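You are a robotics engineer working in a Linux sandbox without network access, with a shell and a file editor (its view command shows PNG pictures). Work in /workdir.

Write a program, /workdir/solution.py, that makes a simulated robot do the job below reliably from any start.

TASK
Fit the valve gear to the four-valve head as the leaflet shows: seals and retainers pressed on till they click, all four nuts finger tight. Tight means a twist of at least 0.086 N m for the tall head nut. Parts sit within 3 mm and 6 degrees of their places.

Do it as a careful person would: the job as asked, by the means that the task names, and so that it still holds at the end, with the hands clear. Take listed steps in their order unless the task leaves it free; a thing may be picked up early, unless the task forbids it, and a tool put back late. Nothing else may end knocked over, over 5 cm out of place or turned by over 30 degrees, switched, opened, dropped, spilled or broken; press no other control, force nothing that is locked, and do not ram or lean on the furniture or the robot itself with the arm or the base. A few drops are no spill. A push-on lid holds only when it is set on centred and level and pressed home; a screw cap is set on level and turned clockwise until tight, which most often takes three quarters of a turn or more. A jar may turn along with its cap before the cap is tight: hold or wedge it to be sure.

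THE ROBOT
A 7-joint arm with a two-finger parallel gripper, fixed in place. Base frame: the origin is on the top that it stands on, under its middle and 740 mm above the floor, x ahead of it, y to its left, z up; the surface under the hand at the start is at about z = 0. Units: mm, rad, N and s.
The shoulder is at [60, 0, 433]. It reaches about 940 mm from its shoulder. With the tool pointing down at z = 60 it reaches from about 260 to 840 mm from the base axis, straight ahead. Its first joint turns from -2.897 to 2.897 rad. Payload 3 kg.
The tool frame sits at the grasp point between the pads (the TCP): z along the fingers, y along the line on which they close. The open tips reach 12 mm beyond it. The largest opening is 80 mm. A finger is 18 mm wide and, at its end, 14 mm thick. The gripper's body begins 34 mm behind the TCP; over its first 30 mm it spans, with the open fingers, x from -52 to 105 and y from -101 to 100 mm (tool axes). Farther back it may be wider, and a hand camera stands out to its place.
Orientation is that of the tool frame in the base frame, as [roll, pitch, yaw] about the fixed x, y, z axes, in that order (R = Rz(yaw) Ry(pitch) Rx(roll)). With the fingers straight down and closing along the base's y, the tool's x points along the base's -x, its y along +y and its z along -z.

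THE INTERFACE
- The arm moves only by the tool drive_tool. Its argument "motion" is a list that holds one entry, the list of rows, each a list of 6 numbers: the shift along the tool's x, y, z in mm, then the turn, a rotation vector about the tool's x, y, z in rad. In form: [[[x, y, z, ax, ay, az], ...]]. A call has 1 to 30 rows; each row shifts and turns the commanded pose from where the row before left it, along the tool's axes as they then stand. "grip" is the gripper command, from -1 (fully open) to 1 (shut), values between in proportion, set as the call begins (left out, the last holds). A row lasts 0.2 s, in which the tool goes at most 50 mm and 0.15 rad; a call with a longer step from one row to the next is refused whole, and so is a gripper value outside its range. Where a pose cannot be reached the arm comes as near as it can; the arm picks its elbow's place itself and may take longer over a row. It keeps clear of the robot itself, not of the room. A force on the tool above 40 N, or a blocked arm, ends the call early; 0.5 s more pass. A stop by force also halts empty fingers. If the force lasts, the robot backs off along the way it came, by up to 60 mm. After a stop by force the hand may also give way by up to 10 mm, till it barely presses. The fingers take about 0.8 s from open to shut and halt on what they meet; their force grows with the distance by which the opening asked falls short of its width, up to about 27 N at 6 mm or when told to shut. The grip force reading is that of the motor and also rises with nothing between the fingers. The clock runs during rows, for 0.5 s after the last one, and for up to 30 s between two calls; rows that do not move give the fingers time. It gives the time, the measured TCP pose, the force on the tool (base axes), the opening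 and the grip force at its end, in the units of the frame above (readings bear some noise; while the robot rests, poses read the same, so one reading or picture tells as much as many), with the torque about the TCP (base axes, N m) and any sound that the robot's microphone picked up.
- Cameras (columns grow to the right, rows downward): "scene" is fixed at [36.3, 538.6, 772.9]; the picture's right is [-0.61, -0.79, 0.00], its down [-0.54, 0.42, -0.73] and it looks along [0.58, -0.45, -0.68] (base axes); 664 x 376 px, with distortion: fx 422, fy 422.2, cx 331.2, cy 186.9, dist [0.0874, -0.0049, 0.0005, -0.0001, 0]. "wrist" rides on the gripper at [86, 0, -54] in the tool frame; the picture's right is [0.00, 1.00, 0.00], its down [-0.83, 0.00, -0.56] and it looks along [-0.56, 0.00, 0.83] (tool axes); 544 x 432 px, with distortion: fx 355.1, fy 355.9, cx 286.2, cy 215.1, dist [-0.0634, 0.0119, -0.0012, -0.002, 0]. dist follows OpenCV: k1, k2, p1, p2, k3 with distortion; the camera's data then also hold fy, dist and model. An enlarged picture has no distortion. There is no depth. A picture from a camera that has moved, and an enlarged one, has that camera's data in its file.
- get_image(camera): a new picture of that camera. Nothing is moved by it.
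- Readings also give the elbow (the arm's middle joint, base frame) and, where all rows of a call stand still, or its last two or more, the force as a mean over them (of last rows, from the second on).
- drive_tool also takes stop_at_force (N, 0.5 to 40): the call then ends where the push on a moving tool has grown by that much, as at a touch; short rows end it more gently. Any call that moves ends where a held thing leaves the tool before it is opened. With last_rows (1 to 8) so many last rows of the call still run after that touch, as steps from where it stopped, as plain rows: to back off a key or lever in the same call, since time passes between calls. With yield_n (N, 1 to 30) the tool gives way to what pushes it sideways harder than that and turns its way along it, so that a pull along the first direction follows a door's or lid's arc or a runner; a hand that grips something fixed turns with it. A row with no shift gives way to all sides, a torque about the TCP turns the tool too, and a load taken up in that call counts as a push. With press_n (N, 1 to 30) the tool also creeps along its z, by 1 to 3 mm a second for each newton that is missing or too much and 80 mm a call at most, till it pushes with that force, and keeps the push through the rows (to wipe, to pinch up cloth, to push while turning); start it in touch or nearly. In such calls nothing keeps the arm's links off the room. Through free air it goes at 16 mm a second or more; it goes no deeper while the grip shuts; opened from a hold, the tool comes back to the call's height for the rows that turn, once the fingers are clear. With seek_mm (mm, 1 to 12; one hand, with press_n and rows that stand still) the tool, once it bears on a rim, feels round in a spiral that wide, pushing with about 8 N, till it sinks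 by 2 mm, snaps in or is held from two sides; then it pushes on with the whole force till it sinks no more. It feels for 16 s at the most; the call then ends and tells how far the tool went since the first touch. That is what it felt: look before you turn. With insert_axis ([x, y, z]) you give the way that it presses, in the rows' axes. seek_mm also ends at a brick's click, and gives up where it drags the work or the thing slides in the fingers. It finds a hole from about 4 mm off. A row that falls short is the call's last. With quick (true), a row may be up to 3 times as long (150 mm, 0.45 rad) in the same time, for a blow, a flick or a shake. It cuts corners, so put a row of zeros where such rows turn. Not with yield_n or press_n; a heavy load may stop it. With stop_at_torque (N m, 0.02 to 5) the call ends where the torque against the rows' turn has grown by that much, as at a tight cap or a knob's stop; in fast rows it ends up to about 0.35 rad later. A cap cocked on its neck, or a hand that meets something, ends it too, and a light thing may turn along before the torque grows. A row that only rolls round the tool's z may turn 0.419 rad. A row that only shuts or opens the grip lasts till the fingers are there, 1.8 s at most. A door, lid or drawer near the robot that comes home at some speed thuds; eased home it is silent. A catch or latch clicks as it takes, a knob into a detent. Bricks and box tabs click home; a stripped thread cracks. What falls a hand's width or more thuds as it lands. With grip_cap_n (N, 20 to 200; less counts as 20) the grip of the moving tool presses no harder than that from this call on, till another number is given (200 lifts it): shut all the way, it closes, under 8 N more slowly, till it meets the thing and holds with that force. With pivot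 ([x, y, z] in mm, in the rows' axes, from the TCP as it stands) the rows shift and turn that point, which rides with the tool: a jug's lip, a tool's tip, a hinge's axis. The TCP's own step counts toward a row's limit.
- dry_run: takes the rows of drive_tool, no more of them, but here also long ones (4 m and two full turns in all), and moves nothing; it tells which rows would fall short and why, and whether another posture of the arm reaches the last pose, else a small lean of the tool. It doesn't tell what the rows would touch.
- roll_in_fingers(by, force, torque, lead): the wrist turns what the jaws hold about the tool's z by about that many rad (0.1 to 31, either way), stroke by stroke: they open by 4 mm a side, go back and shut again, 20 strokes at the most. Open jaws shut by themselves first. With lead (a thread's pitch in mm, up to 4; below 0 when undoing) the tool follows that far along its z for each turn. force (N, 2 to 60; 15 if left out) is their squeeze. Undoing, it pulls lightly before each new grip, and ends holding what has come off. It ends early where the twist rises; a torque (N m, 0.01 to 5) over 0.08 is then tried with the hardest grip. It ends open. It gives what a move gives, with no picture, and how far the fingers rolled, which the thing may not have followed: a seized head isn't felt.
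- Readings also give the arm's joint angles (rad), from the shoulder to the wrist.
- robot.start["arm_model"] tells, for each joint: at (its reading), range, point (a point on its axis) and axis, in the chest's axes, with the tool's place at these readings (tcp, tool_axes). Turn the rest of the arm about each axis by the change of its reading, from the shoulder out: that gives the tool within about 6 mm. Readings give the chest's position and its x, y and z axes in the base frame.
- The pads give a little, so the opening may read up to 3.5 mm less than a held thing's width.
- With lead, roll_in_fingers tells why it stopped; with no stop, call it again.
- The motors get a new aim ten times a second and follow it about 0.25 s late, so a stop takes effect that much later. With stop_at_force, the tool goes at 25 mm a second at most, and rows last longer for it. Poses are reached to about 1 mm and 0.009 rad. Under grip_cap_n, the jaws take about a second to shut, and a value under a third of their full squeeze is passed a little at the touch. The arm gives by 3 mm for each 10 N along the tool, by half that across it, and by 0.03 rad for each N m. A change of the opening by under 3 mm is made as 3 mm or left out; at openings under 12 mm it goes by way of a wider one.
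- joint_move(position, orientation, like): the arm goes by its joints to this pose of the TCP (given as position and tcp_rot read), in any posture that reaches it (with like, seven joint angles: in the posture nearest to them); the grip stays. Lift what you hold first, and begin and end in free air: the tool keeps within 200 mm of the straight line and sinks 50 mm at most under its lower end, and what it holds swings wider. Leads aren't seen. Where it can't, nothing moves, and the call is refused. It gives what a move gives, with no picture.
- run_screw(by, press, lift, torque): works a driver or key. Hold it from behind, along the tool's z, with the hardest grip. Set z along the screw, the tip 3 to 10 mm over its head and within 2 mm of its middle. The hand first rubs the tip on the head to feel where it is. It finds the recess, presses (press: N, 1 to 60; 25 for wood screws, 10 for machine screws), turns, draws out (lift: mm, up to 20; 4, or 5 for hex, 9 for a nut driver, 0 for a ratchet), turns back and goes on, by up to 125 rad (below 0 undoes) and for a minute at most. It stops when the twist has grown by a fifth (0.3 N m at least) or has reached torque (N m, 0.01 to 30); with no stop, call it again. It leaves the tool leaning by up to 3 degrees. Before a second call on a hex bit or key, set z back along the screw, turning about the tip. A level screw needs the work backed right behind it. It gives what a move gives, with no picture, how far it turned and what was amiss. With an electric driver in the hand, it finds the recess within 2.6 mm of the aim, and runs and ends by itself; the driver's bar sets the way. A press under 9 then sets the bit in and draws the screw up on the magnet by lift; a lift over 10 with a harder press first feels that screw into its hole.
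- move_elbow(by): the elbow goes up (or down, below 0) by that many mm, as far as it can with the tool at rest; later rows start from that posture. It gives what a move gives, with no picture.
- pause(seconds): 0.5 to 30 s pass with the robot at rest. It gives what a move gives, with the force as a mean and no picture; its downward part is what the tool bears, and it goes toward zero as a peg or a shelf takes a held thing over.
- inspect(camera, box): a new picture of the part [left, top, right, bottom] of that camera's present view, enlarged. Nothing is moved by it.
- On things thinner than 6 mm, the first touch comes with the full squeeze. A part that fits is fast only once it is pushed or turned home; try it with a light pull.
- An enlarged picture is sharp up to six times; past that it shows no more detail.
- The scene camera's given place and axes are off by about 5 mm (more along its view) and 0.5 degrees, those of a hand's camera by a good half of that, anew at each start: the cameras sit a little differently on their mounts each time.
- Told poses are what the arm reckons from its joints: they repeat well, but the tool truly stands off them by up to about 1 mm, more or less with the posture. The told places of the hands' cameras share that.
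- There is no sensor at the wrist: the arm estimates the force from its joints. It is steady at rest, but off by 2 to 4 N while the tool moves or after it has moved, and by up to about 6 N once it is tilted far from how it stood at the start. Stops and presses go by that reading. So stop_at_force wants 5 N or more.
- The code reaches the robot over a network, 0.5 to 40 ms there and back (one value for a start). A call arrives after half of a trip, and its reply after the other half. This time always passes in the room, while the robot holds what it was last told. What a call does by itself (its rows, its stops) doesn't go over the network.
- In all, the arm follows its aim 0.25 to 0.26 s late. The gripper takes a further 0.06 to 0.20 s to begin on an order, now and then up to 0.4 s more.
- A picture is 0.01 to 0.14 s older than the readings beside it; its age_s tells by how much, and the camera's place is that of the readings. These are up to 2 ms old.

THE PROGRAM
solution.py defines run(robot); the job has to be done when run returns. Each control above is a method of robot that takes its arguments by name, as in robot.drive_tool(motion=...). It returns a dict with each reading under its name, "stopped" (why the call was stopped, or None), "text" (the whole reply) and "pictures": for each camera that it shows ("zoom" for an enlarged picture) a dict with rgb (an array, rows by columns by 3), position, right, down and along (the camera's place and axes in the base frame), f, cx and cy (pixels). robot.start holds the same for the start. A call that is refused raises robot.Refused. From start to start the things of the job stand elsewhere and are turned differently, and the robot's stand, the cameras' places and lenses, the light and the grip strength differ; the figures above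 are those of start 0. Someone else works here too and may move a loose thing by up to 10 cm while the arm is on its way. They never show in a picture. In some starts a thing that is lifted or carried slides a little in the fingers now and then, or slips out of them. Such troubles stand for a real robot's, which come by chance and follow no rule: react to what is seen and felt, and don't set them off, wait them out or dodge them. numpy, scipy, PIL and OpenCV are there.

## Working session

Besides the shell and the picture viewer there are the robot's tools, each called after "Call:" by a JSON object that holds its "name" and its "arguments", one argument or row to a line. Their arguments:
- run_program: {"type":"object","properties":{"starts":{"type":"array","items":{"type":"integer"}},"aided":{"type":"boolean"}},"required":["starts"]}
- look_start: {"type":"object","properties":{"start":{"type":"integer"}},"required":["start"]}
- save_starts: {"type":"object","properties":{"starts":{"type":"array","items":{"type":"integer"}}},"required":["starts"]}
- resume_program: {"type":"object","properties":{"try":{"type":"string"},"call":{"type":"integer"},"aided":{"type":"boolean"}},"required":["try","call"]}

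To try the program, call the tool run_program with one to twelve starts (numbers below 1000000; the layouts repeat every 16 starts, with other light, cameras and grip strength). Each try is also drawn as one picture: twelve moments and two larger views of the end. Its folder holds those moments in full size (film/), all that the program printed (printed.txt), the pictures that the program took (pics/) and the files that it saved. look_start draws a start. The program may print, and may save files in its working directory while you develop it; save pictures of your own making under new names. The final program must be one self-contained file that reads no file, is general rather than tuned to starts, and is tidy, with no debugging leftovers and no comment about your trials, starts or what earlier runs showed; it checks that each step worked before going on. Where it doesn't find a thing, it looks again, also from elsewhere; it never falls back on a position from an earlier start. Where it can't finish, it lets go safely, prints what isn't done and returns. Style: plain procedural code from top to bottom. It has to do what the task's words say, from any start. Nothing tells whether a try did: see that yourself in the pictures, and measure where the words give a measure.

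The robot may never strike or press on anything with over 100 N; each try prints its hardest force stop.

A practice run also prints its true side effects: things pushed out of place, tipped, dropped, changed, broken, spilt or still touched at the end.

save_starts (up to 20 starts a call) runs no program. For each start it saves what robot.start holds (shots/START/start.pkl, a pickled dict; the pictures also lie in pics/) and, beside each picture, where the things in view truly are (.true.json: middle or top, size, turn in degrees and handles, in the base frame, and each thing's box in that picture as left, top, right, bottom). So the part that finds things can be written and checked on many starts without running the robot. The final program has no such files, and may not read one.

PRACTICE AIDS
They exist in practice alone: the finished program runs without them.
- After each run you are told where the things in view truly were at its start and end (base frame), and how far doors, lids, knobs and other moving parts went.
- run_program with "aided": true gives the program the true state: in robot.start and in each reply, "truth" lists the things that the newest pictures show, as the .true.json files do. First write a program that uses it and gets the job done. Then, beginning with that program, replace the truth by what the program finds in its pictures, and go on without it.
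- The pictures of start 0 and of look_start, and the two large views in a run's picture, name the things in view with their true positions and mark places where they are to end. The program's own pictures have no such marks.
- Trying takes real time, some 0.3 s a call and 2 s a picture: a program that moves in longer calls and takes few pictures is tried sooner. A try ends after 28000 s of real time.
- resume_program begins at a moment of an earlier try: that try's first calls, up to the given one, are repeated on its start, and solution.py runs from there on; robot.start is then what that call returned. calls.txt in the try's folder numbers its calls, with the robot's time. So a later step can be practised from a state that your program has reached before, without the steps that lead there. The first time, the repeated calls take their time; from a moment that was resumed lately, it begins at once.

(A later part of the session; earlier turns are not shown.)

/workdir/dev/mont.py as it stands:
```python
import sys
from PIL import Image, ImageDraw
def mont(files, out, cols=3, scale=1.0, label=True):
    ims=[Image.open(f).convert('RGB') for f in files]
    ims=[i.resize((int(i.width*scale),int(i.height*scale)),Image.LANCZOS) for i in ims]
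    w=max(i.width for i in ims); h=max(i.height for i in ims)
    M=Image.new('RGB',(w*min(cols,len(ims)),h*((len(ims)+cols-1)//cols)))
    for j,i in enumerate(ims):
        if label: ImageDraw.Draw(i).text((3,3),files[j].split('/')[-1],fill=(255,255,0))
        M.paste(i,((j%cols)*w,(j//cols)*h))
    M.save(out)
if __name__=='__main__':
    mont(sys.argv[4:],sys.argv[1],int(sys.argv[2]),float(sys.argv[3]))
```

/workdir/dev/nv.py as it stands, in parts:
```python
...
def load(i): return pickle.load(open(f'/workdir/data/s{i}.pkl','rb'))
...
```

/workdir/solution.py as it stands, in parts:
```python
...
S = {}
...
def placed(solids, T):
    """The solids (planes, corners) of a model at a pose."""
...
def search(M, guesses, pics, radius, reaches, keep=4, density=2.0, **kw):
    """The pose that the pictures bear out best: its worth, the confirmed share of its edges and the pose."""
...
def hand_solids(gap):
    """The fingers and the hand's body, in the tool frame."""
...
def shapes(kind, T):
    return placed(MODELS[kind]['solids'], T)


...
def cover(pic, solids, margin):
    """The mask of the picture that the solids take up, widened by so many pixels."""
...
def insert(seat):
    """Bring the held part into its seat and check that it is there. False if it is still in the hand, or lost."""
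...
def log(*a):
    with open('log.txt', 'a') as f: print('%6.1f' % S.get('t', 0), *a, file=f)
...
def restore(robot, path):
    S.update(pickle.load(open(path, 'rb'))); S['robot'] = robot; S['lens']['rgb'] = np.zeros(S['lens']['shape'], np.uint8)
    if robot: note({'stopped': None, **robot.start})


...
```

Call:
{"name": "run_program", "arguments": {
  "starts": [4,5,6,7,8,9,10,11,12,13,14,15]
}}

```text
start 4: the program ran to its end; ended at 145 s after 94 calls; force stops 0; side effects: none; picture: runs/029_start4/film.png
truly, at the start (base frame, mm): valve spring middle [274.0, -571.0, 29.0], turned 0.0 degrees; valve spring middle [133.0, -749.0, 29.0], turned -51.0 degrees; valve spring middle [395.0, -412.0, 29.0], turned -37.0 degrees; valve spring middle [402.0, -642.0, 29.0], turned -114.0 degrees; camshaft middle [79.0, -293.0, 16.0], turned 2.0 degrees; hollow dowel middle [139.0, -407.0, 20.0], turned -107.0 degrees; hollow dowel middle [348.0, -108.0, 20.0], turned -152.0 degrees; rocker carrier middle [210.0, -175.0, 32.0], turned 90.0 degrees; stem seal middle [222.0, -734.0, 18.0], turned 89.0 degrees; spring retainer middle [433.0, -572.0, 6.0], turned -81.0 degrees; stem seal middle [110.0, -586.0, 6.0], turned -81.0 degrees; spring retainer middle [388.0, -522.0, 18.0], turned -165.0 degrees; stem seal middle [402.0, -748.0, 18.0], turned -136.0 degrees; spring retainer middle [168.0, -668.0, 18.0], turned -19.0 degrees; stem seal middle [365.0, -656.0, 18.0], turned -86.0 degrees; spring retainer middle [150.0, -559.0, 18.0], turned -75.0 degrees
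truly, at the end (base frame, mm): valve spring middle [274.0, -571.0, 29.0], turned 0.0 degrees; valve spring middle [133.0, -749.0, 29.0], turned -51.0 degrees; valve spring middle [395.0, -412.0, 29.0], turned -37.0 degrees; valve spring middle [362.0, -584.0, 29.0], turned -113.0 degrees; camshaft middle [79.0, -293.0, 16.0], turned 2.0 degrees; hollow dowel middle [139.0, -407.0, 20.0], turned -107.0 degrees; hollow dowel middle [348.0, -108.0, 20.0], turned -152.0 degrees; rocker carrier middle [210.0, -175.0, 32.0], turned 90.0 degrees; stem seal middle [222.0, -734.0, 18.0], turned 89.0 degrees; spring retainer middle [433.0, -572.0, 6.0], turned -81.0 degrees; stem seal middle [110.0, -586.0, 6.0], turned -81.0 degrees; spring retainer middle [388.0, -522.0, 18.0], turned -165.0 degrees; stem seal middle [402.0, -748.0, 18.0], turned -136.0 degrees; spring retainer middle [168.0, -668.0, 18.0], turned -19.0 degrees; stem seal middle [365.0, -656.0, 18.0], turned -86.0 degrees; spring retainer middle [150.0, -559.0, 18.0], turned -75.0 degrees

start 5: the program ran to its end; ended at 131 s after 90 calls; force stops 0; side effects: none; picture: runs/029_start5/film.png
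truly, at the start (base frame, mm): valve spring middle [665.0, 387.0, 12.0], turned -1.0 degrees; valve spring middle [755.0, 277.0, 29.0], turned -96.0 degrees; valve spring middle [767.0, 47.0, 12.0], turned -180.0 degrees; valve spring middle [650.0, 186.0, 29.0], turned 97.0 degrees; camshaft middle [121.0, 342.0, 22.0], turned 89.0 degrees; hollow dowel middle [371.0, 154.0, 20.0], turned -102.0 degrees; hollow dowel middle [363.0, 70.0, 8.0], turned -30.0 degrees; rocker carrier middle [254.0, 154.0, 32.0], turned 6.0 degrees; stem seal middle [672.0, 70.0, 6.0], turned 55.0 degrees; spring retainer middle [804.0, 316.0, 18.0], turned 116.0 degrees; stem seal middle [809.0, 225.0, 18.0], turned 131.0 degrees; spring retainer middle [820.0, 62.0, 6.0], turned 177.0 degrees; stem seal middle [694.0, 131.0, 18.0], turned -105.0 degrees; spring retainer middle [515.0, 317.0, 18.0], turned -164.0 degrees; stem seal middle [854.0, 235.0, 6.0], turned 52.0 degrees; spring retainer middle [771.0, 134.0, 18.0], turned -67.0 degrees
truly, at the end (base frame, mm): valve spring middle [665.0, 387.0, 12.0], turned -1.0 degrees; valve spring middle [755.0, 277.0, 29.0], turned -96.0 degrees; valve spring middle [650.0, 186.0, 29.0], turned 97.0 degrees; camshaft middle [121.0, 342.0, 22.0], turned 89.0 degrees; rocker carrier middle [254.0, 154.0, 32.0], turned 6.0 degrees; spring retainer middle [804.0, 316.0, 18.0], turned 116.0 degrees; stem seal middle [809.0, 225.0, 18.0], turned 131.0 degrees; spring retainer middle [820.0, 62.0, 6.0], turned 177.0 degrees; spring retainer middle [515.0, 317.0, 18.0], turned -164.0 degrees; stem seal middle [854.0, 235.0, 6.0], turned 52.0 degrees; spring retainer middle [771.0, 134.0, 18.0], turned -67.0 degrees; tall head nut middle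 [588.0, 338.0, 19.0], turned 30.0 degrees; tall head nut middle [430.0, 331.0, 19.0], turned -96.0 degrees; tall head nut middle [154.0, 299.0, 19.0], turned 179.0 degrees; four-valve head middle [490.0, 210.0, 67.0], turned 180.0 degrees; valve gear parts board middle [490.0, 220.0, 13.0], turned 180.0 degrees

start 6: the program ran to its end; ended at 142 s after 93 calls; force stops 0; side effects: none; picture: runs/029_start6/film.png
truly, at the start (base frame, mm): valve spring middle [560.0, 4.0, 29.0], turned 57.0 degrees; valve spring middle [523.0, -279.0, 29.0], turned 17.0 degrees; valve spring middle [660.0, -447.0, 29.0], turned -63.0 degrees; valve spring middle [725.0, -239.0, 29.0], turned -58.0 degrees; camshaft middle [269.0, 167.0, 22.0], turned 40.0 degrees; hollow dowel middle [468.0, 47.0, 20.0], turned 82.0 degrees; hollow dowel middle [368.0, 236.0, 8.0], turned -93.0 degrees; rocker carrier middle [245.0, -39.0, 27.0], turned -37.0 degrees; stem seal middle [639.0, -295.0, 18.0], turned 31.0 degrees; spring retainer middle [545.0, 51.0, 8.0], turned -50.0 degrees; stem seal middle [510.0, -319.0, 18.0], turned -3.0 degrees; spring retainer middle [558.0, -364.0, 18.0], turned 113.0 degrees; stem seal middle [618.0, -10.0, 6.0], turned 6.0 degrees; spring retainer middle [641.0, -198.0, 18.0], turned 174.0 degrees; stem seal middle [476.0, -258.0, 18.0], turned -180.0 degrees; spring retainer middle [607.0, -396.0, 18.0], turned 79.0 degrees
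truly, at the end (base frame, mm): valve spring middle [560.0, 4.0, 29.0], turned 57.0 degrees; valve spring middle [523.0, -279.0, 29.0], turned 17.0 degrees; valve spring middle [660.0, -447.0, 29.0], turned -63.0 degrees; valve spring middle [725.0, -239.0, 29.0], turned -58.0 degrees; camshaft middle [269.0, 167.0, 22.0], turned 40.0 degrees; hollow dowel middle [468.0, 47.0, 20.0], turned 82.0 degrees; hollow dowel middle [368.0, 236.0, 8.0], turned -93.0 degrees; rocker carrier middle [245.0, -39.0, 27.0], turned -37.0 degrees; stem seal middle [639.0, -295.0, 18.0], turned 31.0 degrees; spring retainer middle [545.0, 51.0, 8.0], turned -50.0 degrees; stem seal middle [510.0, -319.0, 18.0], turned -3.0 degrees; spring retainer middle [558.0, -364.0, 18.0], turned 113.0 degrees; stem seal middle [618.0, -10.0, 6.0], turned 6.0 degrees; spring retainer middle [641.0, -198.0, 18.0], turned 174.0 degrees; stem seal middle [476.0, -258.0, 18.0], turned -180.0 degrees; spring retainer middle [607.0, -396.0, 18.0], turned 79.0 degrees

start 7: the program ran to its end; ended at 133 s after 88 calls; force stops 0; side effects: none; picture: runs/029_start7/film.png
truly, at the start (base frame, mm): valve spring middle [374.0, -333.0, 17.0], turned -71.0 degrees; valve spring middle [222.0, -717.0, 29.0], turned -83.0 degrees; valve spring middle [54.0, -518.0, 11.0], turned 91.0 degrees; valve spring middle [179.0, -713.0, 29.0], turned -54.0 degrees; camshaft middle [367.0, -121.0, 22.0], turned -24.0 degrees; hollow dowel middle [64.0, -370.0, 6.0], turned -90.0 degrees; hollow dowel middle [379.0, -206.0, 8.0], turned 99.0 degrees; rocker carrier middle [160.0, -175.0, 32.0], turned 90.0 degrees; stem seal middle [203.0, -780.0, 18.0], turned -13.0 degrees; spring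 retainer middle [325.0, -567.0, 18.0], turned 126.0 degrees; stem seal middle [232.0, -675.0, 18.0], turned 140.0 degrees; spring retainer middle [379.0, -764.0, 6.0], turned -154.0 degrees; stem seal middle [349.0, -371.0, 18.0], turned -89.0 degrees; spring retainer middle [190.0, -595.0, 18.0], turned 116.0 degrees; stem seal middle [233.0, -771.0, 18.0], turned 10.0 degrees; spring retainer middle [377.0, -589.0, 6.0], turned 132.0 degrees
truly, at the end (base frame, mm): valve spring middle [374.0, -333.0, 17.0], turned -71.0 degrees; valve spring middle [222.0, -717.0, 29.0], turned -83.0 degrees; valve spring middle [54.0, -518.0, 11.0], turned 91.0 degrees; valve spring middle [179.0, -713.0, 29.0], turned -54.0 degrees; camshaft middle [367.0, -121.0, 22.0], turned -24.0 degrees; hollow dowel middle [64.0, -370.0, 6.0], turned -90.0 degrees; hollow dowel middle [379.0, -206.0, 8.0], turned 99.0 degrees; rocker carrier middle [160.0, -175.0, 32.0], turned 90.0 degrees; stem seal middle [203.0, -780.0, 18.0], turned -13.0 degrees; spring retainer middle [325.0, -567.0, 18.0], turned 126.0 degrees; stem seal middle [232.0, -675.0, 18.0], turned 140.0 degrees; spring retainer middle [379.0, -764.0, 6.0], turned -154.0 degrees; stem seal middle [349.0, -371.0, 18.0], turned -89.0 degrees; spring retainer middle [190.0, -595.0, 18.0], turned 116.0 degrees; stem seal middle [233.0, -771.0, 18.0], turned 10.0 degrees; spring retainer middle [377.0, -589.0, 6.0], turned 132.0 degrees

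start 8: the program ran to its end; ended at 136 s after 93 calls; force stops 0; side effects: none; picture: runs/029_start8/film.png
truly, at the start (base frame, mm): valve spring middle [556.0, 438.0, 11.0], turned -2.0 degrees; valve spring middle [647.0, 245.0, 29.0], turned 139.0 degrees; valve spring middle [612.0, 116.0, 17.0], turned -91.0 degrees; valve spring middle [612.0, 314.0, 29.0], turned 0.0 degrees; camshaft middle [340.0, 230.0, 35.0], turned 180.0 degrees; hollow dowel middle [381.0, 381.0, 20.0], turned 69.0 degrees; hollow dowel middle [544.0, 368.0, 20.0], turned -164.0 degrees; rocker carrier middle [225.0, 210.0, 32.0], turned -180.0 degrees; stem seal middle [428.0, 405.0, 18.0], turned -155.0 degrees; spring retainer middle [353.0, 418.0, 11.0], turned 4.0 degrees; stem seal middle [736.0, 265.0, 18.0], turned -36.0 degrees; spring retainer middle [781.0, 424.0, 6.0], turned -40.0 degrees; stem seal middle [815.0, 199.0, 18.0], turned -69.0 degrees; spring retainer middle [815.0, 329.0, 18.0], turned -95.0 degrees; stem seal middle [702.0, 391.0, 18.0], turned -153.0 degrees; spring retainer middle [686.0, 303.0, 18.0], turned 29.0 degrees
truly, at the end (base frame, mm): valve spring middle [556.0, 438.0, 11.0], turned -2.0 degrees; valve spring middle [647.0, 245.0, 29.0], turned 139.0 degrees; valve spring middle [612.0, 116.0, 17.0], turned -91.0 degrees; valve spring middle [612.0, 314.0, 29.0], turned 0.0 degrees; camshaft middle [340.0, 230.0, 35.0], turned 180.0 degrees; hollow dowel middle [381.0, 381.0, 20.0], turned 69.0 degrees; hollow dowel middle [544.0, 368.0, 20.0], turned -164.0 degrees; rocker carrier middle [225.0, 210.0, 32.0], turned -180.0 degrees; stem seal middle [428.0, 405.0, 18.0], turned -155.0 degrees; spring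 retainer middle [353.0, 418.0, 11.0], turned 4.0 degrees; stem seal middle [736.0, 265.0, 18.0], turned -36.0 degrees; spring retainer middle [781.0, 424.0, 6.0], turned -40.0 degrees; stem seal middle [815.0, 199.0, 18.0], turned -69.0 degrees; spring retainer middle [815.0, 329.0, 18.0], turned -95.0 degrees; stem seal middle [702.0, 391.0, 18.0], turned -153.0 degrees; spring retainer middle [686.0, 303.0, 18.0], turned 29.0 degrees

start 9: the program ran to its end; ended at 140 s after 91 calls; force stops 0; side effects: none; picture: runs/029_start9/film.png
truly, at the start (base frame, mm): valve spring middle [535.0, -368.0, 17.0], turned 159.0 degrees; valve spring middle [591.0, -69.0, 29.0], turned 173.0 degrees; valve spring middle [793.0, -165.0, 11.0], turned -45.0 degrees; valve spring middle [754.0, -351.0, 29.0], turned 137.0 degrees; camshaft middle [296.0, 179.0, 22.0], turned 33.0 degrees; hollow dowel middle [385.0, -197.0, 20.0], turned 125.0 degrees; hollow dowel middle [510.0, 91.0, 6.0], turned -45.0 degrees; rocker carrier middle [260.0, -40.0, 32.0], turned 12.0 degrees; stem seal middle [471.0, 102.0, 18.0], turned -21.0 degrees; spring retainer middle [344.0, -181.0, 6.0], turned 132.0 degrees; stem seal middle [823.0, -280.0, 18.0], turned -78.0 degrees; spring retainer middle [583.0, -237.0, 18.0], turned -118.0 degrees; stem seal middle [797.0, -302.0, 18.0], turned 129.0 degrees; spring retainer middle [675.0, -107.0, 18.0], turned 173.0 degrees; stem seal middle [599.0, -21.0, 18.0], turned 47.0 degrees; spring retainer middle [620.0, -470.0, 6.0], turned -73.0 degrees
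truly, at the end (base frame, mm): valve spring middle [535.0, -368.0, 17.0], turned 159.0 degrees; valve spring middle [591.0, -69.0, 29.0], turned 173.0 degrees; valve spring middle [793.0, -165.0, 11.0], turned -45.0 degrees; valve spring middle [754.0, -351.0, 29.0], turned 137.0 degrees; camshaft middle [296.0, 179.0, 22.0], turned 33.0 degrees; hollow dowel middle [385.0, -197.0, 20.0], turned 125.0 degrees; hollow dowel middle [510.0, 91.0, 6.0], turned -45.0 degrees; rocker carrier middle [260.0, -40.0, 32.0], turned 12.0 degrees; stem seal middle [471.0, 102.0, 18.0], turned -21.0 degrees; spring retainer middle [344.0, -181.0, 6.0], turned 132.0 degrees; stem seal middle [823.0, -280.0, 18.0], turned -78.0 degrees; spring retainer middle [583.0, -237.0, 18.0], turned -118.0 degrees; stem seal middle [797.0, -302.0, 18.0], turned 129.0 degrees; spring retainer middle [675.0, -107.0, 18.0], turned 173.0 degrees; stem seal middle [599.0, -21.0, 18.0], turned 47.0 degrees; spring retainer middle [620.0, -470.0, 6.0], turned -73.0 degrees

start 10: the program ran to its end; ended at 127 s after 85 calls; force stops 0; side effects: none; picture: runs/029_start10/film.png
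truly, at the start (base frame, mm): valve spring middle [467.0, -88.0, 29.0], turned -67.0 degrees; valve spring middle [254.0, 40.0, 29.0], turned 4.0 degrees; valve spring middle [196.0, -13.0, 11.0], turned 135.0 degrees; valve spring middle [448.0, 55.0, 29.0], turned 176.0 degrees; camshaft middle [764.0, 194.0, 24.0], turned 147.0 degrees; hollow dowel middle [634.0, 244.0, 20.0], turned -164.0 degrees; hollow dowel middle [636.0, 448.0, 20.0], turned 70.0 degrees; rocker carrier middle [696.0, 400.0, 32.0], turned 45.0 degrees; stem seal middle [617.0, 67.0, 18.0], turned 135.0 degrees; spring retainer middle [268.0, 111.0, 6.0], turned 136.0 degrees; stem seal middle [327.0, 94.0, 18.0], turned -113.0 degrees; spring retainer middle [374.0, -176.0, 6.0], turned -145.0 degrees; stem seal middle [286.0, -34.0, 18.0], turned 153.0 degrees; spring retainer middle [583.0, -18.0, 6.0], turned 96.0 degrees; stem seal middle [388.0, -133.0, 18.0], turned -153.0 degrees; spring retainer middle [397.0, 197.0, 18.0], turned 122.0 degrees
truly, at the end (base frame, mm): valve spring middle [467.0, -88.0, 29.0], turned -67.0 degrees; valve spring middle [254.0, 40.0, 29.0], turned 4.0 degrees; valve spring middle [196.0, -13.0, 11.0], turned 135.0 degrees; valve spring middle [448.0, 55.0, 29.0], turned 176.0 degrees; camshaft middle [764.0, 194.0, 24.0], turned 147.0 degrees; hollow dowel middle [634.0, 244.0, 20.0], turned -164.0 degrees; hollow dowel middle [636.0, 448.0, 20.0], turned 70.0 degrees; rocker carrier middle [696.0, 400.0, 32.0], turned 45.0 degrees; stem seal middle [617.0, 67.0, 18.0], turned 135.0 degrees; spring retainer middle [268.0, 111.0, 6.0], turned 136.0 degrees; stem seal middle [327.0, 94.0, 18.0], turned -113.0 degrees; spring retainer middle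 [374.0, -176.0, 6.0], turned -145.0 degrees; stem seal middle [286.0, -34.0, 18.0], turned 153.0 degrees; spring retainer middle [583.0, -18.0, 6.0], turned 96.0 degrees; stem seal middle [388.0, -133.0, 18.0], turned -153.0 degrees; tall head nut middle [791.0, 410.0, 19.0], turned -44.0 degrees

start 11: the program ran to its end; ended at 157 s after 98 calls; force stops 0; side effects: none; picture: runs/029_start11/film.png
truly, at the start (base frame, mm): valve spring middle [552.0, -438.0, 29.0], turned -157.0 degrees; valve spring middle [381.0, -311.0, 29.0], turned 21.0 degrees; valve spring middle [532.0, -526.0, 11.0], turned -42.0 degrees; valve spring middle [594.0, -418.0, 29.0], turned -75.0 degrees; camshaft middle [272.0, -191.0, 34.0], turned -43.0 degrees; hollow dowel middle [442.0, -83.0, 20.0], turned -16.0 degrees; hollow dowel middle [526.0, -102.0, 20.0], turned -66.0 degrees; rocker carrier middle [312.0, -19.0, 32.0], turned -133.0 degrees; stem seal middle [402.0, -106.0, 18.0], turned 6.0 degrees; spring retainer middle [725.0, -436.0, 18.0], turned 46.0 degrees; stem seal middle [517.0, -51.0, 6.0], turned 119.0 degrees; stem seal middle [663.0, -239.0, 18.0], turned -119.0 degrees; spring retainer middle [817.0, -353.0, 6.0], turned -21.0 degrees; stem seal middle [711.0, -249.0, 6.0], turned 173.0 degrees; spring retainer middle [707.0, -341.0, 18.0], turned -175.0 degrees; tall head nut middle [340.0, -264.0, 19.0], turned 76.0 degrees
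truly, at the end (base frame, mm): valve spring middle [552.0, -438.0, 29.0], turned -157.0 degrees; valve spring middle [381.0, -311.0, 29.0], turned 21.0 degrees; valve spring middle [594.0, -418.0, 29.0], turned -75.0 degrees; camshaft middle [272.0, -191.0, 34.0], turned -43.0 degrees; rocker carrier middle [312.0, -19.0, 32.0], turned -133.0 degrees; stem seal middle [517.0, -51.0, 6.0], turned 119.0 degrees; tall head nut middle [340.0, -264.0, 19.0], turned 76.0 degrees; tall head nut middle [231.0, -133.0, 19.0], turned -131.0 degrees; tall head nut middle [226.0, 55.0, 7.0], turned 108.0 degrees; four-valve head middle [460.0, -233.0, 67.0], turned 135.0 degrees; valve gear parts board middle [467.0, -226.0, 13.0], turned 135.0 degrees

start 12: the program ran to its end; ended at 141 s after 89 calls; force stops 0; side effects: none; picture: runs/029_start12/film.png
truly, at the start (base frame, mm): valve spring middle [640.0, -392.0, 29.0], turned -12.0 degrees; valve spring middle [662.0, -343.0, 29.0], turned 168.0 degrees; valve spring middle [626.0, -70.0, 11.0], turned -45.0 degrees; valve spring middle [669.0, -469.0, 17.0], turned -89.0 degrees; camshaft middle [239.0, 142.0, 22.0], turned 17.0 degrees; hollow dowel middle [511.0, -62.0, 20.0], turned 133.0 degrees; hollow dowel middle [354.0, 129.0, 20.0], turned -122.0 degrees; rocker carrier middle [237.0, -11.0, 32.0], turned 135.0 degrees; stem seal middle [482.0, 6.0, 18.0], turned -158.0 degrees; spring retainer middle [610.0, -297.0, 18.0], turned 2.0 degrees; stem seal middle [511.0, -384.0, 18.0], turned 158.0 degrees; spring retainer middle [755.0, -295.0, 18.0], turned -59.0 degrees; stem seal middle [599.0, -217.0, 18.0], turned 14.0 degrees; spring retainer middle [783.0, -356.0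, 6.0], turned 130.0 degrees; stem seal middle [558.0, -404.0, 18.0], turned 76.0 degrees; spring retainer middle [739.0, -400.0, 6.0], turned -21.0 degrees
truly, at the end (base frame, mm): valve spring middle [626.0, -70.0, 11.0], turned -45.0 degrees; camshaft middle [239.0, 142.0, 22.0], turned 17.0 degrees; hollow dowel middle [354.0, 129.0, 20.0], turned -122.0 degrees; rocker carrier middle [237.0, -11.0, 32.0], turned 135.0 degrees; stem seal middle [482.0, 6.0, 18.0], turned -158.0 degrees; tall head nut middle [553.0, -18.0, 7.0], turned 145.0 degrees; tall head nut middle [375.0, -239.0, 19.0], turned -27.0 degrees; tall head nut middle [329.0, -107.0, 19.0], turned -53.0 degrees; tall head nut middle [296.0, -40.0, 19.0], turned 151.0 degrees; four-valve head middle [460.0, -162.0, 67.0], turned 135.0 degrees; valve gear parts board middle [467.0, -155.0, 13.0], turned 135.0 degrees

start 13: the program ran to its end; ended at 147 s after 91 calls; force stops 0; side effects: none; picture: runs/029_start13/film.png
truly, at the start (base frame, mm): valve spring middle [427.0, 64.0, 17.0], turned -105.0 degrees; valve spring middle [759.0, 133.0, 29.0], turned 53.0 degrees; valve spring middle [489.0, 85.0, 29.0], turned -170.0 degrees; valve spring middle [533.0, 82.0, 29.0], turned 74.0 degrees; camshaft middle [460.0, 333.0, 28.0], turned 107.0 degrees; hollow dowel middle [273.0, 71.0, 8.0], turned -72.0 degrees; hollow dowel middle [380.0, 108.0, 20.0], turned -150.0 degrees; rocker carrier middle [122.0, 311.0, 28.0], turned 5.0 degrees; stem seal middle [711.0, 229.0, 18.0], turned 27.0 degrees; spring retainer middle [820.0, 282.0, 18.0], turned -102.0 degrees; stem seal middle [550.0, 310.0, 18.0], turned 170.0 degrees; spring retainer middle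 [573.0, 386.0, 6.0], turned -70.0 degrees; stem seal middle [612.0, 345.0, 18.0], turned 70.0 degrees; spring retainer middle [775.0, 377.0, 6.0], turned 43.0 degrees; stem seal middle [632.0, 87.0, 18.0], turned 105.0 degrees; spring retainer middle [810.0, 102.0, 18.0], turned -115.0 degrees
truly, at the end (base frame, mm): valve spring middle [427.0, 64.0, 17.0], turned -105.0 degrees; valve spring middle [801.0, 178.0, 29.0], turned 61.0 degrees; valve spring middle [489.0, 85.0, 29.0], turned -170.0 degrees; valve spring middle [533.0, 82.0, 29.0], turned 74.0 degrees; camshaft middle [460.0, 333.0, 28.0], turned 107.0 degrees; hollow dowel middle [273.0, 71.0, 8.0], turned -72.0 degrees; hollow dowel middle [380.0, 108.0, 20.0], turned -150.0 degrees; rocker carrier middle [122.0, 311.0, 28.0], turned 5.0 degrees; stem seal middle [711.0, 229.0, 18.0], turned 27.0 degrees; spring retainer middle [820.0, 282.0, 18.0], turned -102.0 degrees; stem seal middle [550.0, 310.0, 18.0], turned 170.0 degrees; spring retainer middle [573.0, 386.0, 6.0], turned -70.0 degrees; stem seal middle [612.0, 345.0, 18.0], turned 70.0 degrees; spring retainer middle [775.0, 377.0, 6.0], turned 43.0 degrees; stem seal middle [632.0, 87.0, 18.0], turned 105.0 degrees; spring retainer middle [810.0, 102.0, 18.0], turned -115.0 degrees

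start 14: the program ran to its end; ended at 147 s after 87 calls; force stops 0; side effects: none; picture: runs/029_start14/film.png
truly, at the start (base frame, mm): valve spring middle [586.0, 117.0, 29.0], turned -180.0 degrees; valve spring middle [612.0, 202.0, 29.0], turned 86.0 degrees; valve spring middle [550.0, 358.0, 29.0], turned -142.0 degrees; valve spring middle [771.0, 284.0, 29.0], turned 155.0 degrees; camshaft middle [290.0, 180.0, 35.0], turned 180.0 degrees; hollow dowel middle [485.0, 353.0, 20.0], turned -154.0 degrees; hollow dowel middle [285.0, 355.0, 20.0], turned 63.0 degrees; rocker carrier middle [209.0, 109.0, 27.0], turned -174.0 degrees; stem seal middle [759.0, 81.0, 18.0], turned -157.0 degrees; spring retainer middle [703.0, 282.0, 18.0], turned -43.0 degrees; stem seal middle [371.0, 65.0, 6.0], turned 48.0 degrees; spring retainer middle [753.0, 354.0, 18.0], turned 144.0 degrees; stem seal middle [798.0, 129.0, 6.0], turned -90.0 degrees; spring retainer middle [767.0, 191.0, 18.0], turned 11.0 degrees; stem seal middle [714.0, 110.0, 18.0], turned 67.0 degrees; spring retainer middle [722.0, 67.0, 6.0], turned -81.0 degrees
truly, at the end (base frame, mm): valve spring middle [586.0, 117.0, 29.0], turned -180.0 degrees; valve spring middle [612.0, 202.0, 29.0], turned 86.0 degrees; valve spring middle [550.0, 358.0, 29.0], turned -142.0 degrees; valve spring middle [771.0, 284.0, 29.0], turned 155.0 degrees; camshaft middle [290.0, 180.0, 35.0], turned 180.0 degrees; hollow dowel middle [485.0, 353.0, 20.0], turned -154.0 degrees; hollow dowel middle [285.0, 355.0, 20.0], turned 63.0 degrees; rocker carrier middle [209.0, 109.0, 27.0], turned -174.0 degrees; stem seal middle [759.0, 81.0, 18.0], turned -157.0 degrees;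 spring retainer middle [703.0, 282.0, 18.0], turned -43.0 degrees; stem seal middle [371.0, 65.0, 6.0], turned 48.0 degrees; spring retainer middle [753.0, 354.0, 18.0], turned 144.0 degrees; stem seal middle [798.0, 129.0, 6.0], turned -90.0 degrees; spring retainer middle [767.0, 191.0, 18.0], turned 11.0 degrees; stem seal middle [714.0, 110.0, 18.0], turned 67.0 degrees; spring retainer middle [722.0, 67.0, 6.0], turned -81.0 degrees

start 15: the program ran to its end; ended at 140 s after 90 calls; force stops 0; side effects: none; picture: runs/029_start15/film.png
truly, at the start (base frame, mm): valve spring middle [430.0, 150.0, 29.0], turned 58.0 degrees; valve spring middle [588.0, 381.0, 29.0], turned -133.0 degrees; valve spring middle [498.0, 91.0, 11.0], turned 0.0 degrees; valve spring middle [549.0, 103.0, 11.0], turned -179.0 degrees; camshaft middle [325.0, 157.0, 28.0], turned 167.0 degrees; hollow dowel middle [298.0, 282.0, 20.0], turned 26.0 degrees; hollow dowel middle [144.0, 396.0, 20.0], turned -143.0 degrees; rocker carrier middle [225.0, 210.0, 32.0], turned -180.0 degrees; stem seal middle [838.0, 324.0, 18.0], turned -177.0 degrees; spring retainer middle [607.0, 144.0, 18.0], turned -92.0 degrees; stem seal middle [661.0, 318.0, 18.0], turned 48.0 degrees; spring retainer middle [760.0, 428.0, 6.0], turned 46.0 degrees; stem seal middle [860.0, 169.0, 6.0], turned -69.0 degrees; spring retainer middle [620.0, 299.0, 18.0], turned 128.0 degrees; stem seal middle [470.0, 398.0, 18.0], turned -126.0 degrees; spring retainer middle [664.0, 396.0, 18.0], turned 36.0 degrees
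truly, at the end (base frame, mm): valve spring middle [430.0, 150.0, 29.0], turned 58.0 degrees; valve spring middle [588.0, 381.0, 29.0], turned -133.0 degrees; valve spring middle [498.0, 91.0, 11.0], turned 0.0 degrees; valve spring middle [549.0, 103.0, 11.0], turned -179.0 degrees; camshaft middle [325.0, 157.0, 28.0], turned 167.0 degrees; hollow dowel middle [298.0, 282.0, 20.0], turned 26.0 degrees; hollow dowel middle [144.0, 396.0, 20.0], turned -143.0 degrees; rocker carrier middle [225.0, 210.0, 32.0], turned -180.0 degrees; stem seal middle [838.0, 324.0, 18.0], turned -177.0 degrees; spring retainer middle [607.0, 144.0, 18.0], turned -92.0 degrees; stem seal middle [661.0, 318.0, 18.0], turned 48.0 degrees; spring retainer middle [760.0, 428.0, 6.0], turned 46.0 degrees; stem seal middle [860.0, 169.0, 6.0], turned -69.0 degrees; spring retainer middle [620.0, 299.0, 18.0], turned 128.0 degrees; stem seal middle [470.0, 398.0, 18.0], turned -126.0 degrees; spring retainer middle [664.0, 396.0, 18.0], turned 36.0 degrees
```

```bash
cd /workdir; for s in 4 5 6 7 8 9 10 11 12 13 14 15; do echo -n "$s: "; grep -h "missing\|swing" runs/029_start$s/log.txt | tr '\n' ' '; echo; grep -h examine runs/029_start$s/log.txt | tr -d '[]' | awk '{d=sqrt($9^2+$10^2+$11^2); if ($5<0.68 || d>3 || ($12>5 && $12<85) || ($12>95 && $12<175)) print "      ", $0}'; done
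```

```text
4:   50.7     swing False [-0.94  0.66 -0.72  1.52  1.06  1.32  1.18] [-1.54  0.53  0.08  1.56  0.63  1.09  1.35]   53.4 missing {} 
         60.8   examine camshaft 185 0.68   80.52 -297.95   16.47  0.82 -0.22 -0.62 171
         90.6   examine dowel 6 0.9  253.76 -189.33   18.55 0.35 0.09 0.55 58
        125.3   examine spring -7 0.36  397.49 -653.39   23.5   -4.35 -11.26  -5.5  90
5:   51.9 missing {} 
         63.0   examine spring -4 0.38 767.15  46.9   11.5  -0.23  0.48  0.   90
        102.7   examine spring 0 0.4 659.6  371.68  11.5   -5.98 -15.84  -0.   90
        104.3   examine dowel 0 0.0 670.34 393.16   6.   -2.32 -9.36 -0.56 90
        130.7   examine camshaft 161 0.64 116.49 343.54  21.09 -0.47  0.46 -0.95 16
6:   65.0 missing {} 
         71.7   examine carrier 469 0.86 247.57 -37.     7.22 0.01 0.26 0.32 8
        124.9   examine retainer 88 0.91 545.06  51.52   7.74 -0.28  0.09  0.15 27
        142.0   examine camshaft 240 0.75 266.63 170.5   20.8  -0.41  1.05 -2.73 15
7:   48.0 missing {} 
         80.0   examine spring 4 0.44   53.46 -518.68   11.5  -1.3  -0.56 -0.   90
        132.6   examine camshaft 162 0.65  368.97 -116.83   20.95  0.21 -0.11 -1.05 11
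8:   62.2 missing {'retainer': 1} 
        108.2   examine spring 10 0.46 555.77 427.91  11.5  -0.67 -9.64  0.   90
        125.2   examine dowel 57 0.85 380.91 381.38  20.    0.92 -3.21  0.45 0
        128.2   examine camshaft 146 0.62 339.88 225.07  35.09 -0.6  -0.07  0.22 2
9:   60.3 missing {} 
        110.0   examine spring 8 0.45  793.45 -164.71   11.5   2.28  0.89 -0.   90
        139.7   examine camshaft 215 0.72 294.22 183.65  21.07 -0.45  1.52 -0.76 16
10:   53.0 missing {} 
         87.4   examine camshaft 128 0.59 762.69 199.63  24.88  0.45  0.23 -0.66 98
         94.4   examine dowel 24 0.59 634.52 244.69  20.   -0.29 -0.29  0.   0
        126.8   examine spring 36 0.63 208.62  -1.92  23.51 -5.62 -3.65 -1.59 83
11:   61.9 missing {'spring': 1} 
         81.4   examine camshaft 160 0.65  276.11 -188.07   33.93 -0.26  0.56 -0.46 11
12:   52.4 missing {} 
         96.5   examine spring 64 0.8  669.5  -468.94   17.    3.7  -6.57 -8.11 0
        128.4   examine spring -1 0.39 614.25 -81.61  11.5  -11.55 -12.26   0.   90
        140.7   examine camshaft 224 0.74 238.57 146.66  21.65 -0.15  1.01 -2.77 11
13:   53.9 missing {} 
         70.7   examine spring -35 0.02 769.56 154.11  23.5  10.02 21.76 -5.5  90
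        118.5   examine dowel 7 0.54 514.33 339.13  18.   -8.29 -3.84  0.   90
        128.3   examine camshaft 164 0.65 455.82 331.86  27.94 -0.11 -0.11 -0.09 4
        142.3   examine carrier 384 0.78 127.13 311.2    8.38 -0.23 -0.19 -0.44 15
14:   45.0 missing {} 
        129.1   examine dowel 25 0.6 285.46 355.62  20.   -0.42  1.09  0.   0
        133.7   examine camshaft 170 0.66 290.65 175.42  34.74 -0.32  0.77 -0.59 3
        147.1   examine carrier 417 0.8 209.57 111.66   6.92 -0.28  0.72 -0.27 8
15:   47.0 missing {} 
         59.9   examine spring -4 0.47 548.92 114.96  11.5  -0.22 11.08  0.   90
         63.5   examine spring 5 0.45 498.18  92.3   11.5   0.19  0.55 -1.6  90
        123.8   examine camshaft 199 0.7 323.89 153.51  27.88 -1.79 -1.26 -3.83 17
        140.3   examine dowel 27 0.61 144.34 396.69  20.   -0.27  0.36  0.   0
```

```bash
cd /workdir && python3 dev/mont.py /tmp/m.png 4 0.7 $(ls runs/029_start{5,7,8,9,12,15}/d*ex_spring_[34]?.jpg runs/029_start10/d*ex_spring_6[23].jpg runs/029_start4/d*ex_dowel_*.jpg | head -12)
```

```text
(no output)
```

View /tmp/m.png

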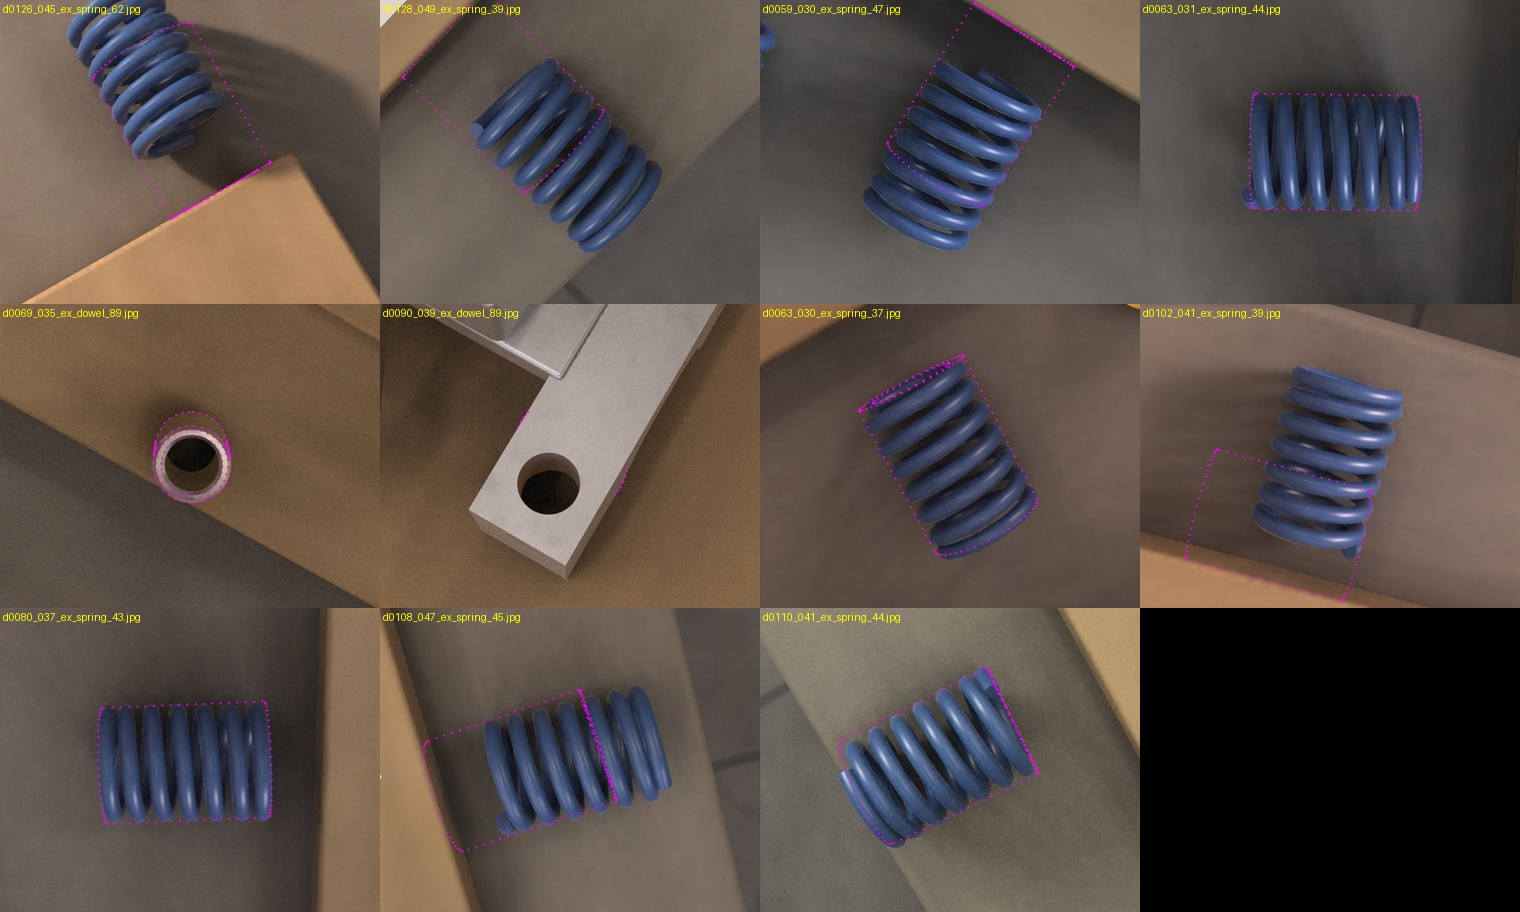

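```bash
cd /workdir && python3 - <<'EOF'
import pickle
t=pickle.load(open('data/truth.pkl','rb'))
print(type(t), list(t)[:3] if isinstance(t,dict) else len(t))
x=t[4]; print(type(x), len(x)); 
for y in (x if isinstance(x,list) else x.items()): print(str(y)[:200])
EOF
ls dev
```

```text
<class 'dict'> [0, 1, 2]
<class 'list'> 16
{'name': 'valve spring', 'centre': [274.0, -571.0, 29.0], 'size': [23.0, 23.0, 34.0], 'yaw': 0.0, 'tilt': 0, 'foot_top_z': [12.0, 46.0]}
{'name': 'valve spring', 'centre': [133.0, -749.0, 29.0], 'size': [23.0, 23.0, 34.0], 'yaw': -51.0, 'tilt': 0, 'foot_top_z': [12.0, 46.0]}
{'name': 'valve spring', 'centre': [395.0, -412.0, 29.0], 'size': [23.0, 23.0, 34.0], 'yaw': -37.0, 'tilt': 0, 'foot_top_z': [12.0, 46.0]}
{'name': 'valve spring', 'centre': [402.0, -642.0, 29.0], 'size': [23.0, 23.0, 34.0], 'yaw': -114.0, 'tilt': 0, 'foot_top_z': [12.0, 46.0]}
{'name': 'camshaft', 'centre': [79.0, -293.0, 16.0], 'size': [35.0, 109.0, 35.0], 'yaw': 2.0, 'tilt': 169, 'foot_top_z': [-5.0, 38.0]}
{'name': 'hollow dowel', 'centre': [139.0, -407.0, 20.0], 'size': [12.0, 12.0, 16.0], 'yaw': -107.0, 'tilt': 0, 'foot_top_z': [12.0, 28.0]}
{'name': 'hollow dowel', 'centre': [348.0, -108.0, 20.0], 'size': [12.0, 12.0, 16.0], 'yaw': -152.0, 'tilt': 0, 'foot_top_z': [12.0, 28.0]}
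{'name': 'rocker carrier', 'centre': [210.0, -175.0, 32.0], 'size': [76.0, 104.0, 40.0], 'yaw': 90.0, 'tilt': 0, 'foot_top_z': [12.0, 52.0]}
{'name': 'stem seal', 'centre': [222.0, -734.0, 18.0], 'size': [13.0, 13.0, 12.0], 'yaw': 89.0, 'tilt': 0, 'foot_top_z': [12.0, 24.0]}
{'name': 'spring retainer', 'centre': [433.0, -572.0, 6.0], 'size': [22.0, 22.0, 12.0], 'yaw': -81.0, 'tilt': 180, 'foot_top_z': [0.0, 12.0]}
{'name': 'stem seal', 'centre': [110.0, -586.0, 6.0], 'size': [13.0, 13.0, 12.0], 'yaw': -81.0, 'tilt': 0, 'foot_top_z': [0.0, 12.0]}
{'name': 'spring retainer', 'centre': [388.0, -522.0, 18.0], 'size': [22.0, 22.0, 12.0], 'yaw': -165.0, 'tilt': 0, 'foot_top_z': [12.0, 24.0]}
{'name': 'stem seal', 'centre': [402.0, -748.0, 18.0], 'size': [13.0, 13.0, 12.0], 'yaw': -136.0, 'tilt': 0, 'foot_top_z': [12.0, 24.0]}
{'name': 'spring retainer', 'centre': [168.0, -668.0, 18.0], 'size': [22.0, 22.0, 12.0], 'yaw': -19.0, 'tilt': 0, 'foot_top_z': [12.0, 24.0]}
{'name': 'stem seal', 'centre': [365.0, -656.0, 18.0], 'size': [13.0, 13.0, 12.0], 'yaw': -86.0, 'tilt': 0, 'foot_top_z': [12.0, 24.0]}
{'name': 'spring retainer', 'centre': [150.0, -559.0, 18.0], 'size': [22.0, 22.0, 12.0], 'yaw': -75.0, 'tilt': 0, 'foot_top_z': [12.0, 24.0]}
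base.py
board.py
dv.py
kin.py
meas.py
mkparts.py
mont.py
nv.py
showpk.py
t_big.py
t_col.py
t_fing.py
t_fing2.py
t_fix.py
t_he.py
t_head.py
t_head2.py
t_head3.py
t_large.py
t_leaf.py
t_lobe.py
t_mos.py
t_scene.py
t_small.py
t_spot.py
vis.py
```

```bash
cd /workdir && cat > dev/off.py <<'EOF'
"""offline helpers: load saved debug pictures into the program's state"""
import sys, glob, pickle, os, re
sys.path.insert(0, '/workdir')
import numpy as np, cv2
import solution as P
from solution import *
P.log = lambda *a: None
P.save = lambda *a, **k: None
TRUTH = pickle.load(open('/workdir/data/truth.pkl', 'rb'))
NAMES = {'valve spring':'spring','camshaft':'camshaft','hollow dowel':'dowel','rocker carrier':'carrier','stem seal':'seal','spring retainer':'retainer','tall head nut':'nut'}
_cur = [None]
def state(run, name='survey'):
    restore(None, '/workdir/runs/%s/%s.pkl' % (run, name)); _cur[0] = run
def load(f, kind=None, near=None):
    run = f.split('/')[-2]
    if _cur[0] != run: state(run)
    d, poses = pickle.load(open(f, 'rb'))
    S.update({k: v for k, v in d['state'].items() if v is not None}); S['gap'] = d['gap']; S['tool'] = d['tool']
    S['things'] = [dict(kind=k, T=T, share=1, tries=0) for k, T in d['things']]
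    S['held'] = d['held'] and dict(kind=d['held'][0], G=d['held'][1])
    pic = dict(rgb=cv2.imdecode(d['jpg'], 1), f=d['f'], c=d['c'], T=d['T'], tool=d['tool'], screens=placed(hand_solids(d['gap']), d['tool']))
    return pic, poses
def nearest(kind, p, within=30):
    c = [t for t in S['things'] if t['kind'] == kind and np.linalg.norm(t['T'][:3, 3] - p) < within]
    return min(c, key=lambda t: np.linalg.norm(t['T'][:3, 3] - p)) if c else None
def truth(f, kind, p):
    s = int(re.search(r'start(\d+)', f).group(1)) % 16
    c = [t for t in TRUTH[s] if NAMES.get(t['name']) == kind]
    return min(c, key=lambda t: np.linalg.norm(np.array(t['centre']) - p)) if c else None
def sheet(ims, cols=4, scale=0.7, out='/tmp/m.png'):
    ims = [cv2.resize(i, None, fx=scale, fy=scale, interpolation=cv2.INTER_AREA) for i in ims]
    h, w = max(i.shape[0] for i in ims), max(i.shape[1] for i in ims)
    M = np.zeros((h * ((len(ims) + cols - 1) // cols), w * min(cols, len(ims)), 3), np.uint8)
    for j, i in enumerate(ims): M[j // cols * h:j // cols * h + i.shape[0], j % cols * w:j % cols * w + i.shape[1]] = i
    cv2.imwrite(out, M[..., ::-1])
def label(im, text):
    im = im.copy(); cv2.putText(im, text, (4, 20), 0, 0.6, (255, 255, 0), 2); return im
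EOF
cat > dev/t_blue.py <<'EOF'
from off import *
fs = sorted(glob.glob('runs/02[89]*/d*_ex_spring*.pkl'))
ims=[]
for f in fs[::4][:20]:
    pic, poses = load(f)
    L = np.log(cv2.GaussianBlur(pic['rgb'].astype(np.float32), (0,0), 1.5) + 8) - S['wood']
    b = L[...,2] - L[...,0]
    inside = cover(pic, shapes('spring', poses[0]), 0)
    print(f[5:45], np.percentile(b[inside], [10,50,90]), np.percentile(b[~inside], [10,50,90,99]), S['wood'])
    ims.append(cv2.applyColorMap(np.clip(b*170,0,255).astype(np.uint8), cv2.COLORMAP_JET)[...,::-1])
sheet(ims, 5, 0.55)
EOF
python3 dev/t_blue.py
```

```text
028_start0/d0433_073_ex_spring_80.pkl [0.07 0.84 1.04] [-0.    0.27  0.42  0.52] [5.16 4.93 4.61]
028_start0/d0568_089_ex_spring_77.pkl [0.36 0.86 0.99] [-0.04  0.26  0.28  0.34] [5.16 4.93 4.61]
028_start0/d0920_154_ex_spring_60.pkl [-0.02  0.31  0.4 ] [-0.03 -0.    0.28  0.42] [5.16 4.93 4.61]
028_start0/d0987_164_ex_spring_53.pkl [-0.01  0.28  0.4 ] [-0.03  0.25  0.38  0.53] [5.16 4.93 4.61]
028_start0/d1065_174_ex_spring_43.pkl [-0.03  0.39  0.43] [-0.04  0.23  0.28  0.43] [5.16 4.93 4.61]
028_start0/d1290_210_ex_spring_57.pkl [-0.02  0.4   0.45] [-0.03  0.17  0.4   0.54] [5.16 4.93 4.61]
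028_start0/d1356_219_ex_spring_34.pkl [-0.02  0.32  0.44] [-0.02  0.25  0.38  0.46] [5.16 4.93 4.61]
028_start0/d1555_256_ex_spring_42.pkl [-0.03  0.38  0.41] [-0.03  0.03  0.27  0.4 ] [5.16 4.93 4.61]
028_start1/d0420_078_ex_spring_82.pkl [0.12 0.84 1.03] [-0.02 -0.    0.02  0.29] [5.01 4.83 4.53]
029_start10/d0068_029_ex_spring_80.pkl [0.11 0.87 1.06] [-0.06 -0.02  0.2   0.25] [5.07 4.83 4.54]
029_start11/d0088_043_ex_spring_85.pkl [0.07 0.61 0.95] [-0.06 -0.01  0.27  0.28] [5.19 4.95 4.68]
029_start12/d0100_041_ex_spring_84.pkl [0.12 0.8  1.  ] [0.02 0.04 0.06 0.11] [5.1  4.89 4.6 ]
029_start13/d0074_033_ex_spring_76.pkl [0.11 0.86 1.03] [-0.    0.24  0.28  0.87] [5.09 4.85 4.52]
029_start14/d0096_033_ex_spring_84.pkl [0.12 0.77 0.97] [-0.02 -0.    0.28  0.3 ] [5.12 4.91 4.62]
029_start15/d0063_031_ex_spring_44.pkl [0.55 0.9  1.04] [0.27 0.29 0.33 0.37] [5.04 4.89 4.67]
029_start4/d0106_043_ex_spring_84.pkl [0.12 0.71 0.95] [-0.01  0.01  0.03  0.07] [5.12 4.9  4.6 ]
029_start5/d0093_038_ex_spring_76.pkl [0.11 0.72 0.98] [-0.03 -0.01  0.01  0.05] [5.19 4.91 4.62]
029_start6/d0097_041_ex_spring_81.pkl [0.08 0.9  1.05] [0.   0.27 0.32 0.33] [5.15 4.96 4.68]
029_start7/d0095_041_ex_spring_79.pkl [0.17 0.84 1.04] [0.   0.04 0.07 0.2 ] [5.05 4.82 4.55]
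029_start8/d0081_040_ex_spring_79.pkl [0.05 0.85 1.04] [-0.    0.01  0.03  0.07] [5.29 5.08 4.77]
```

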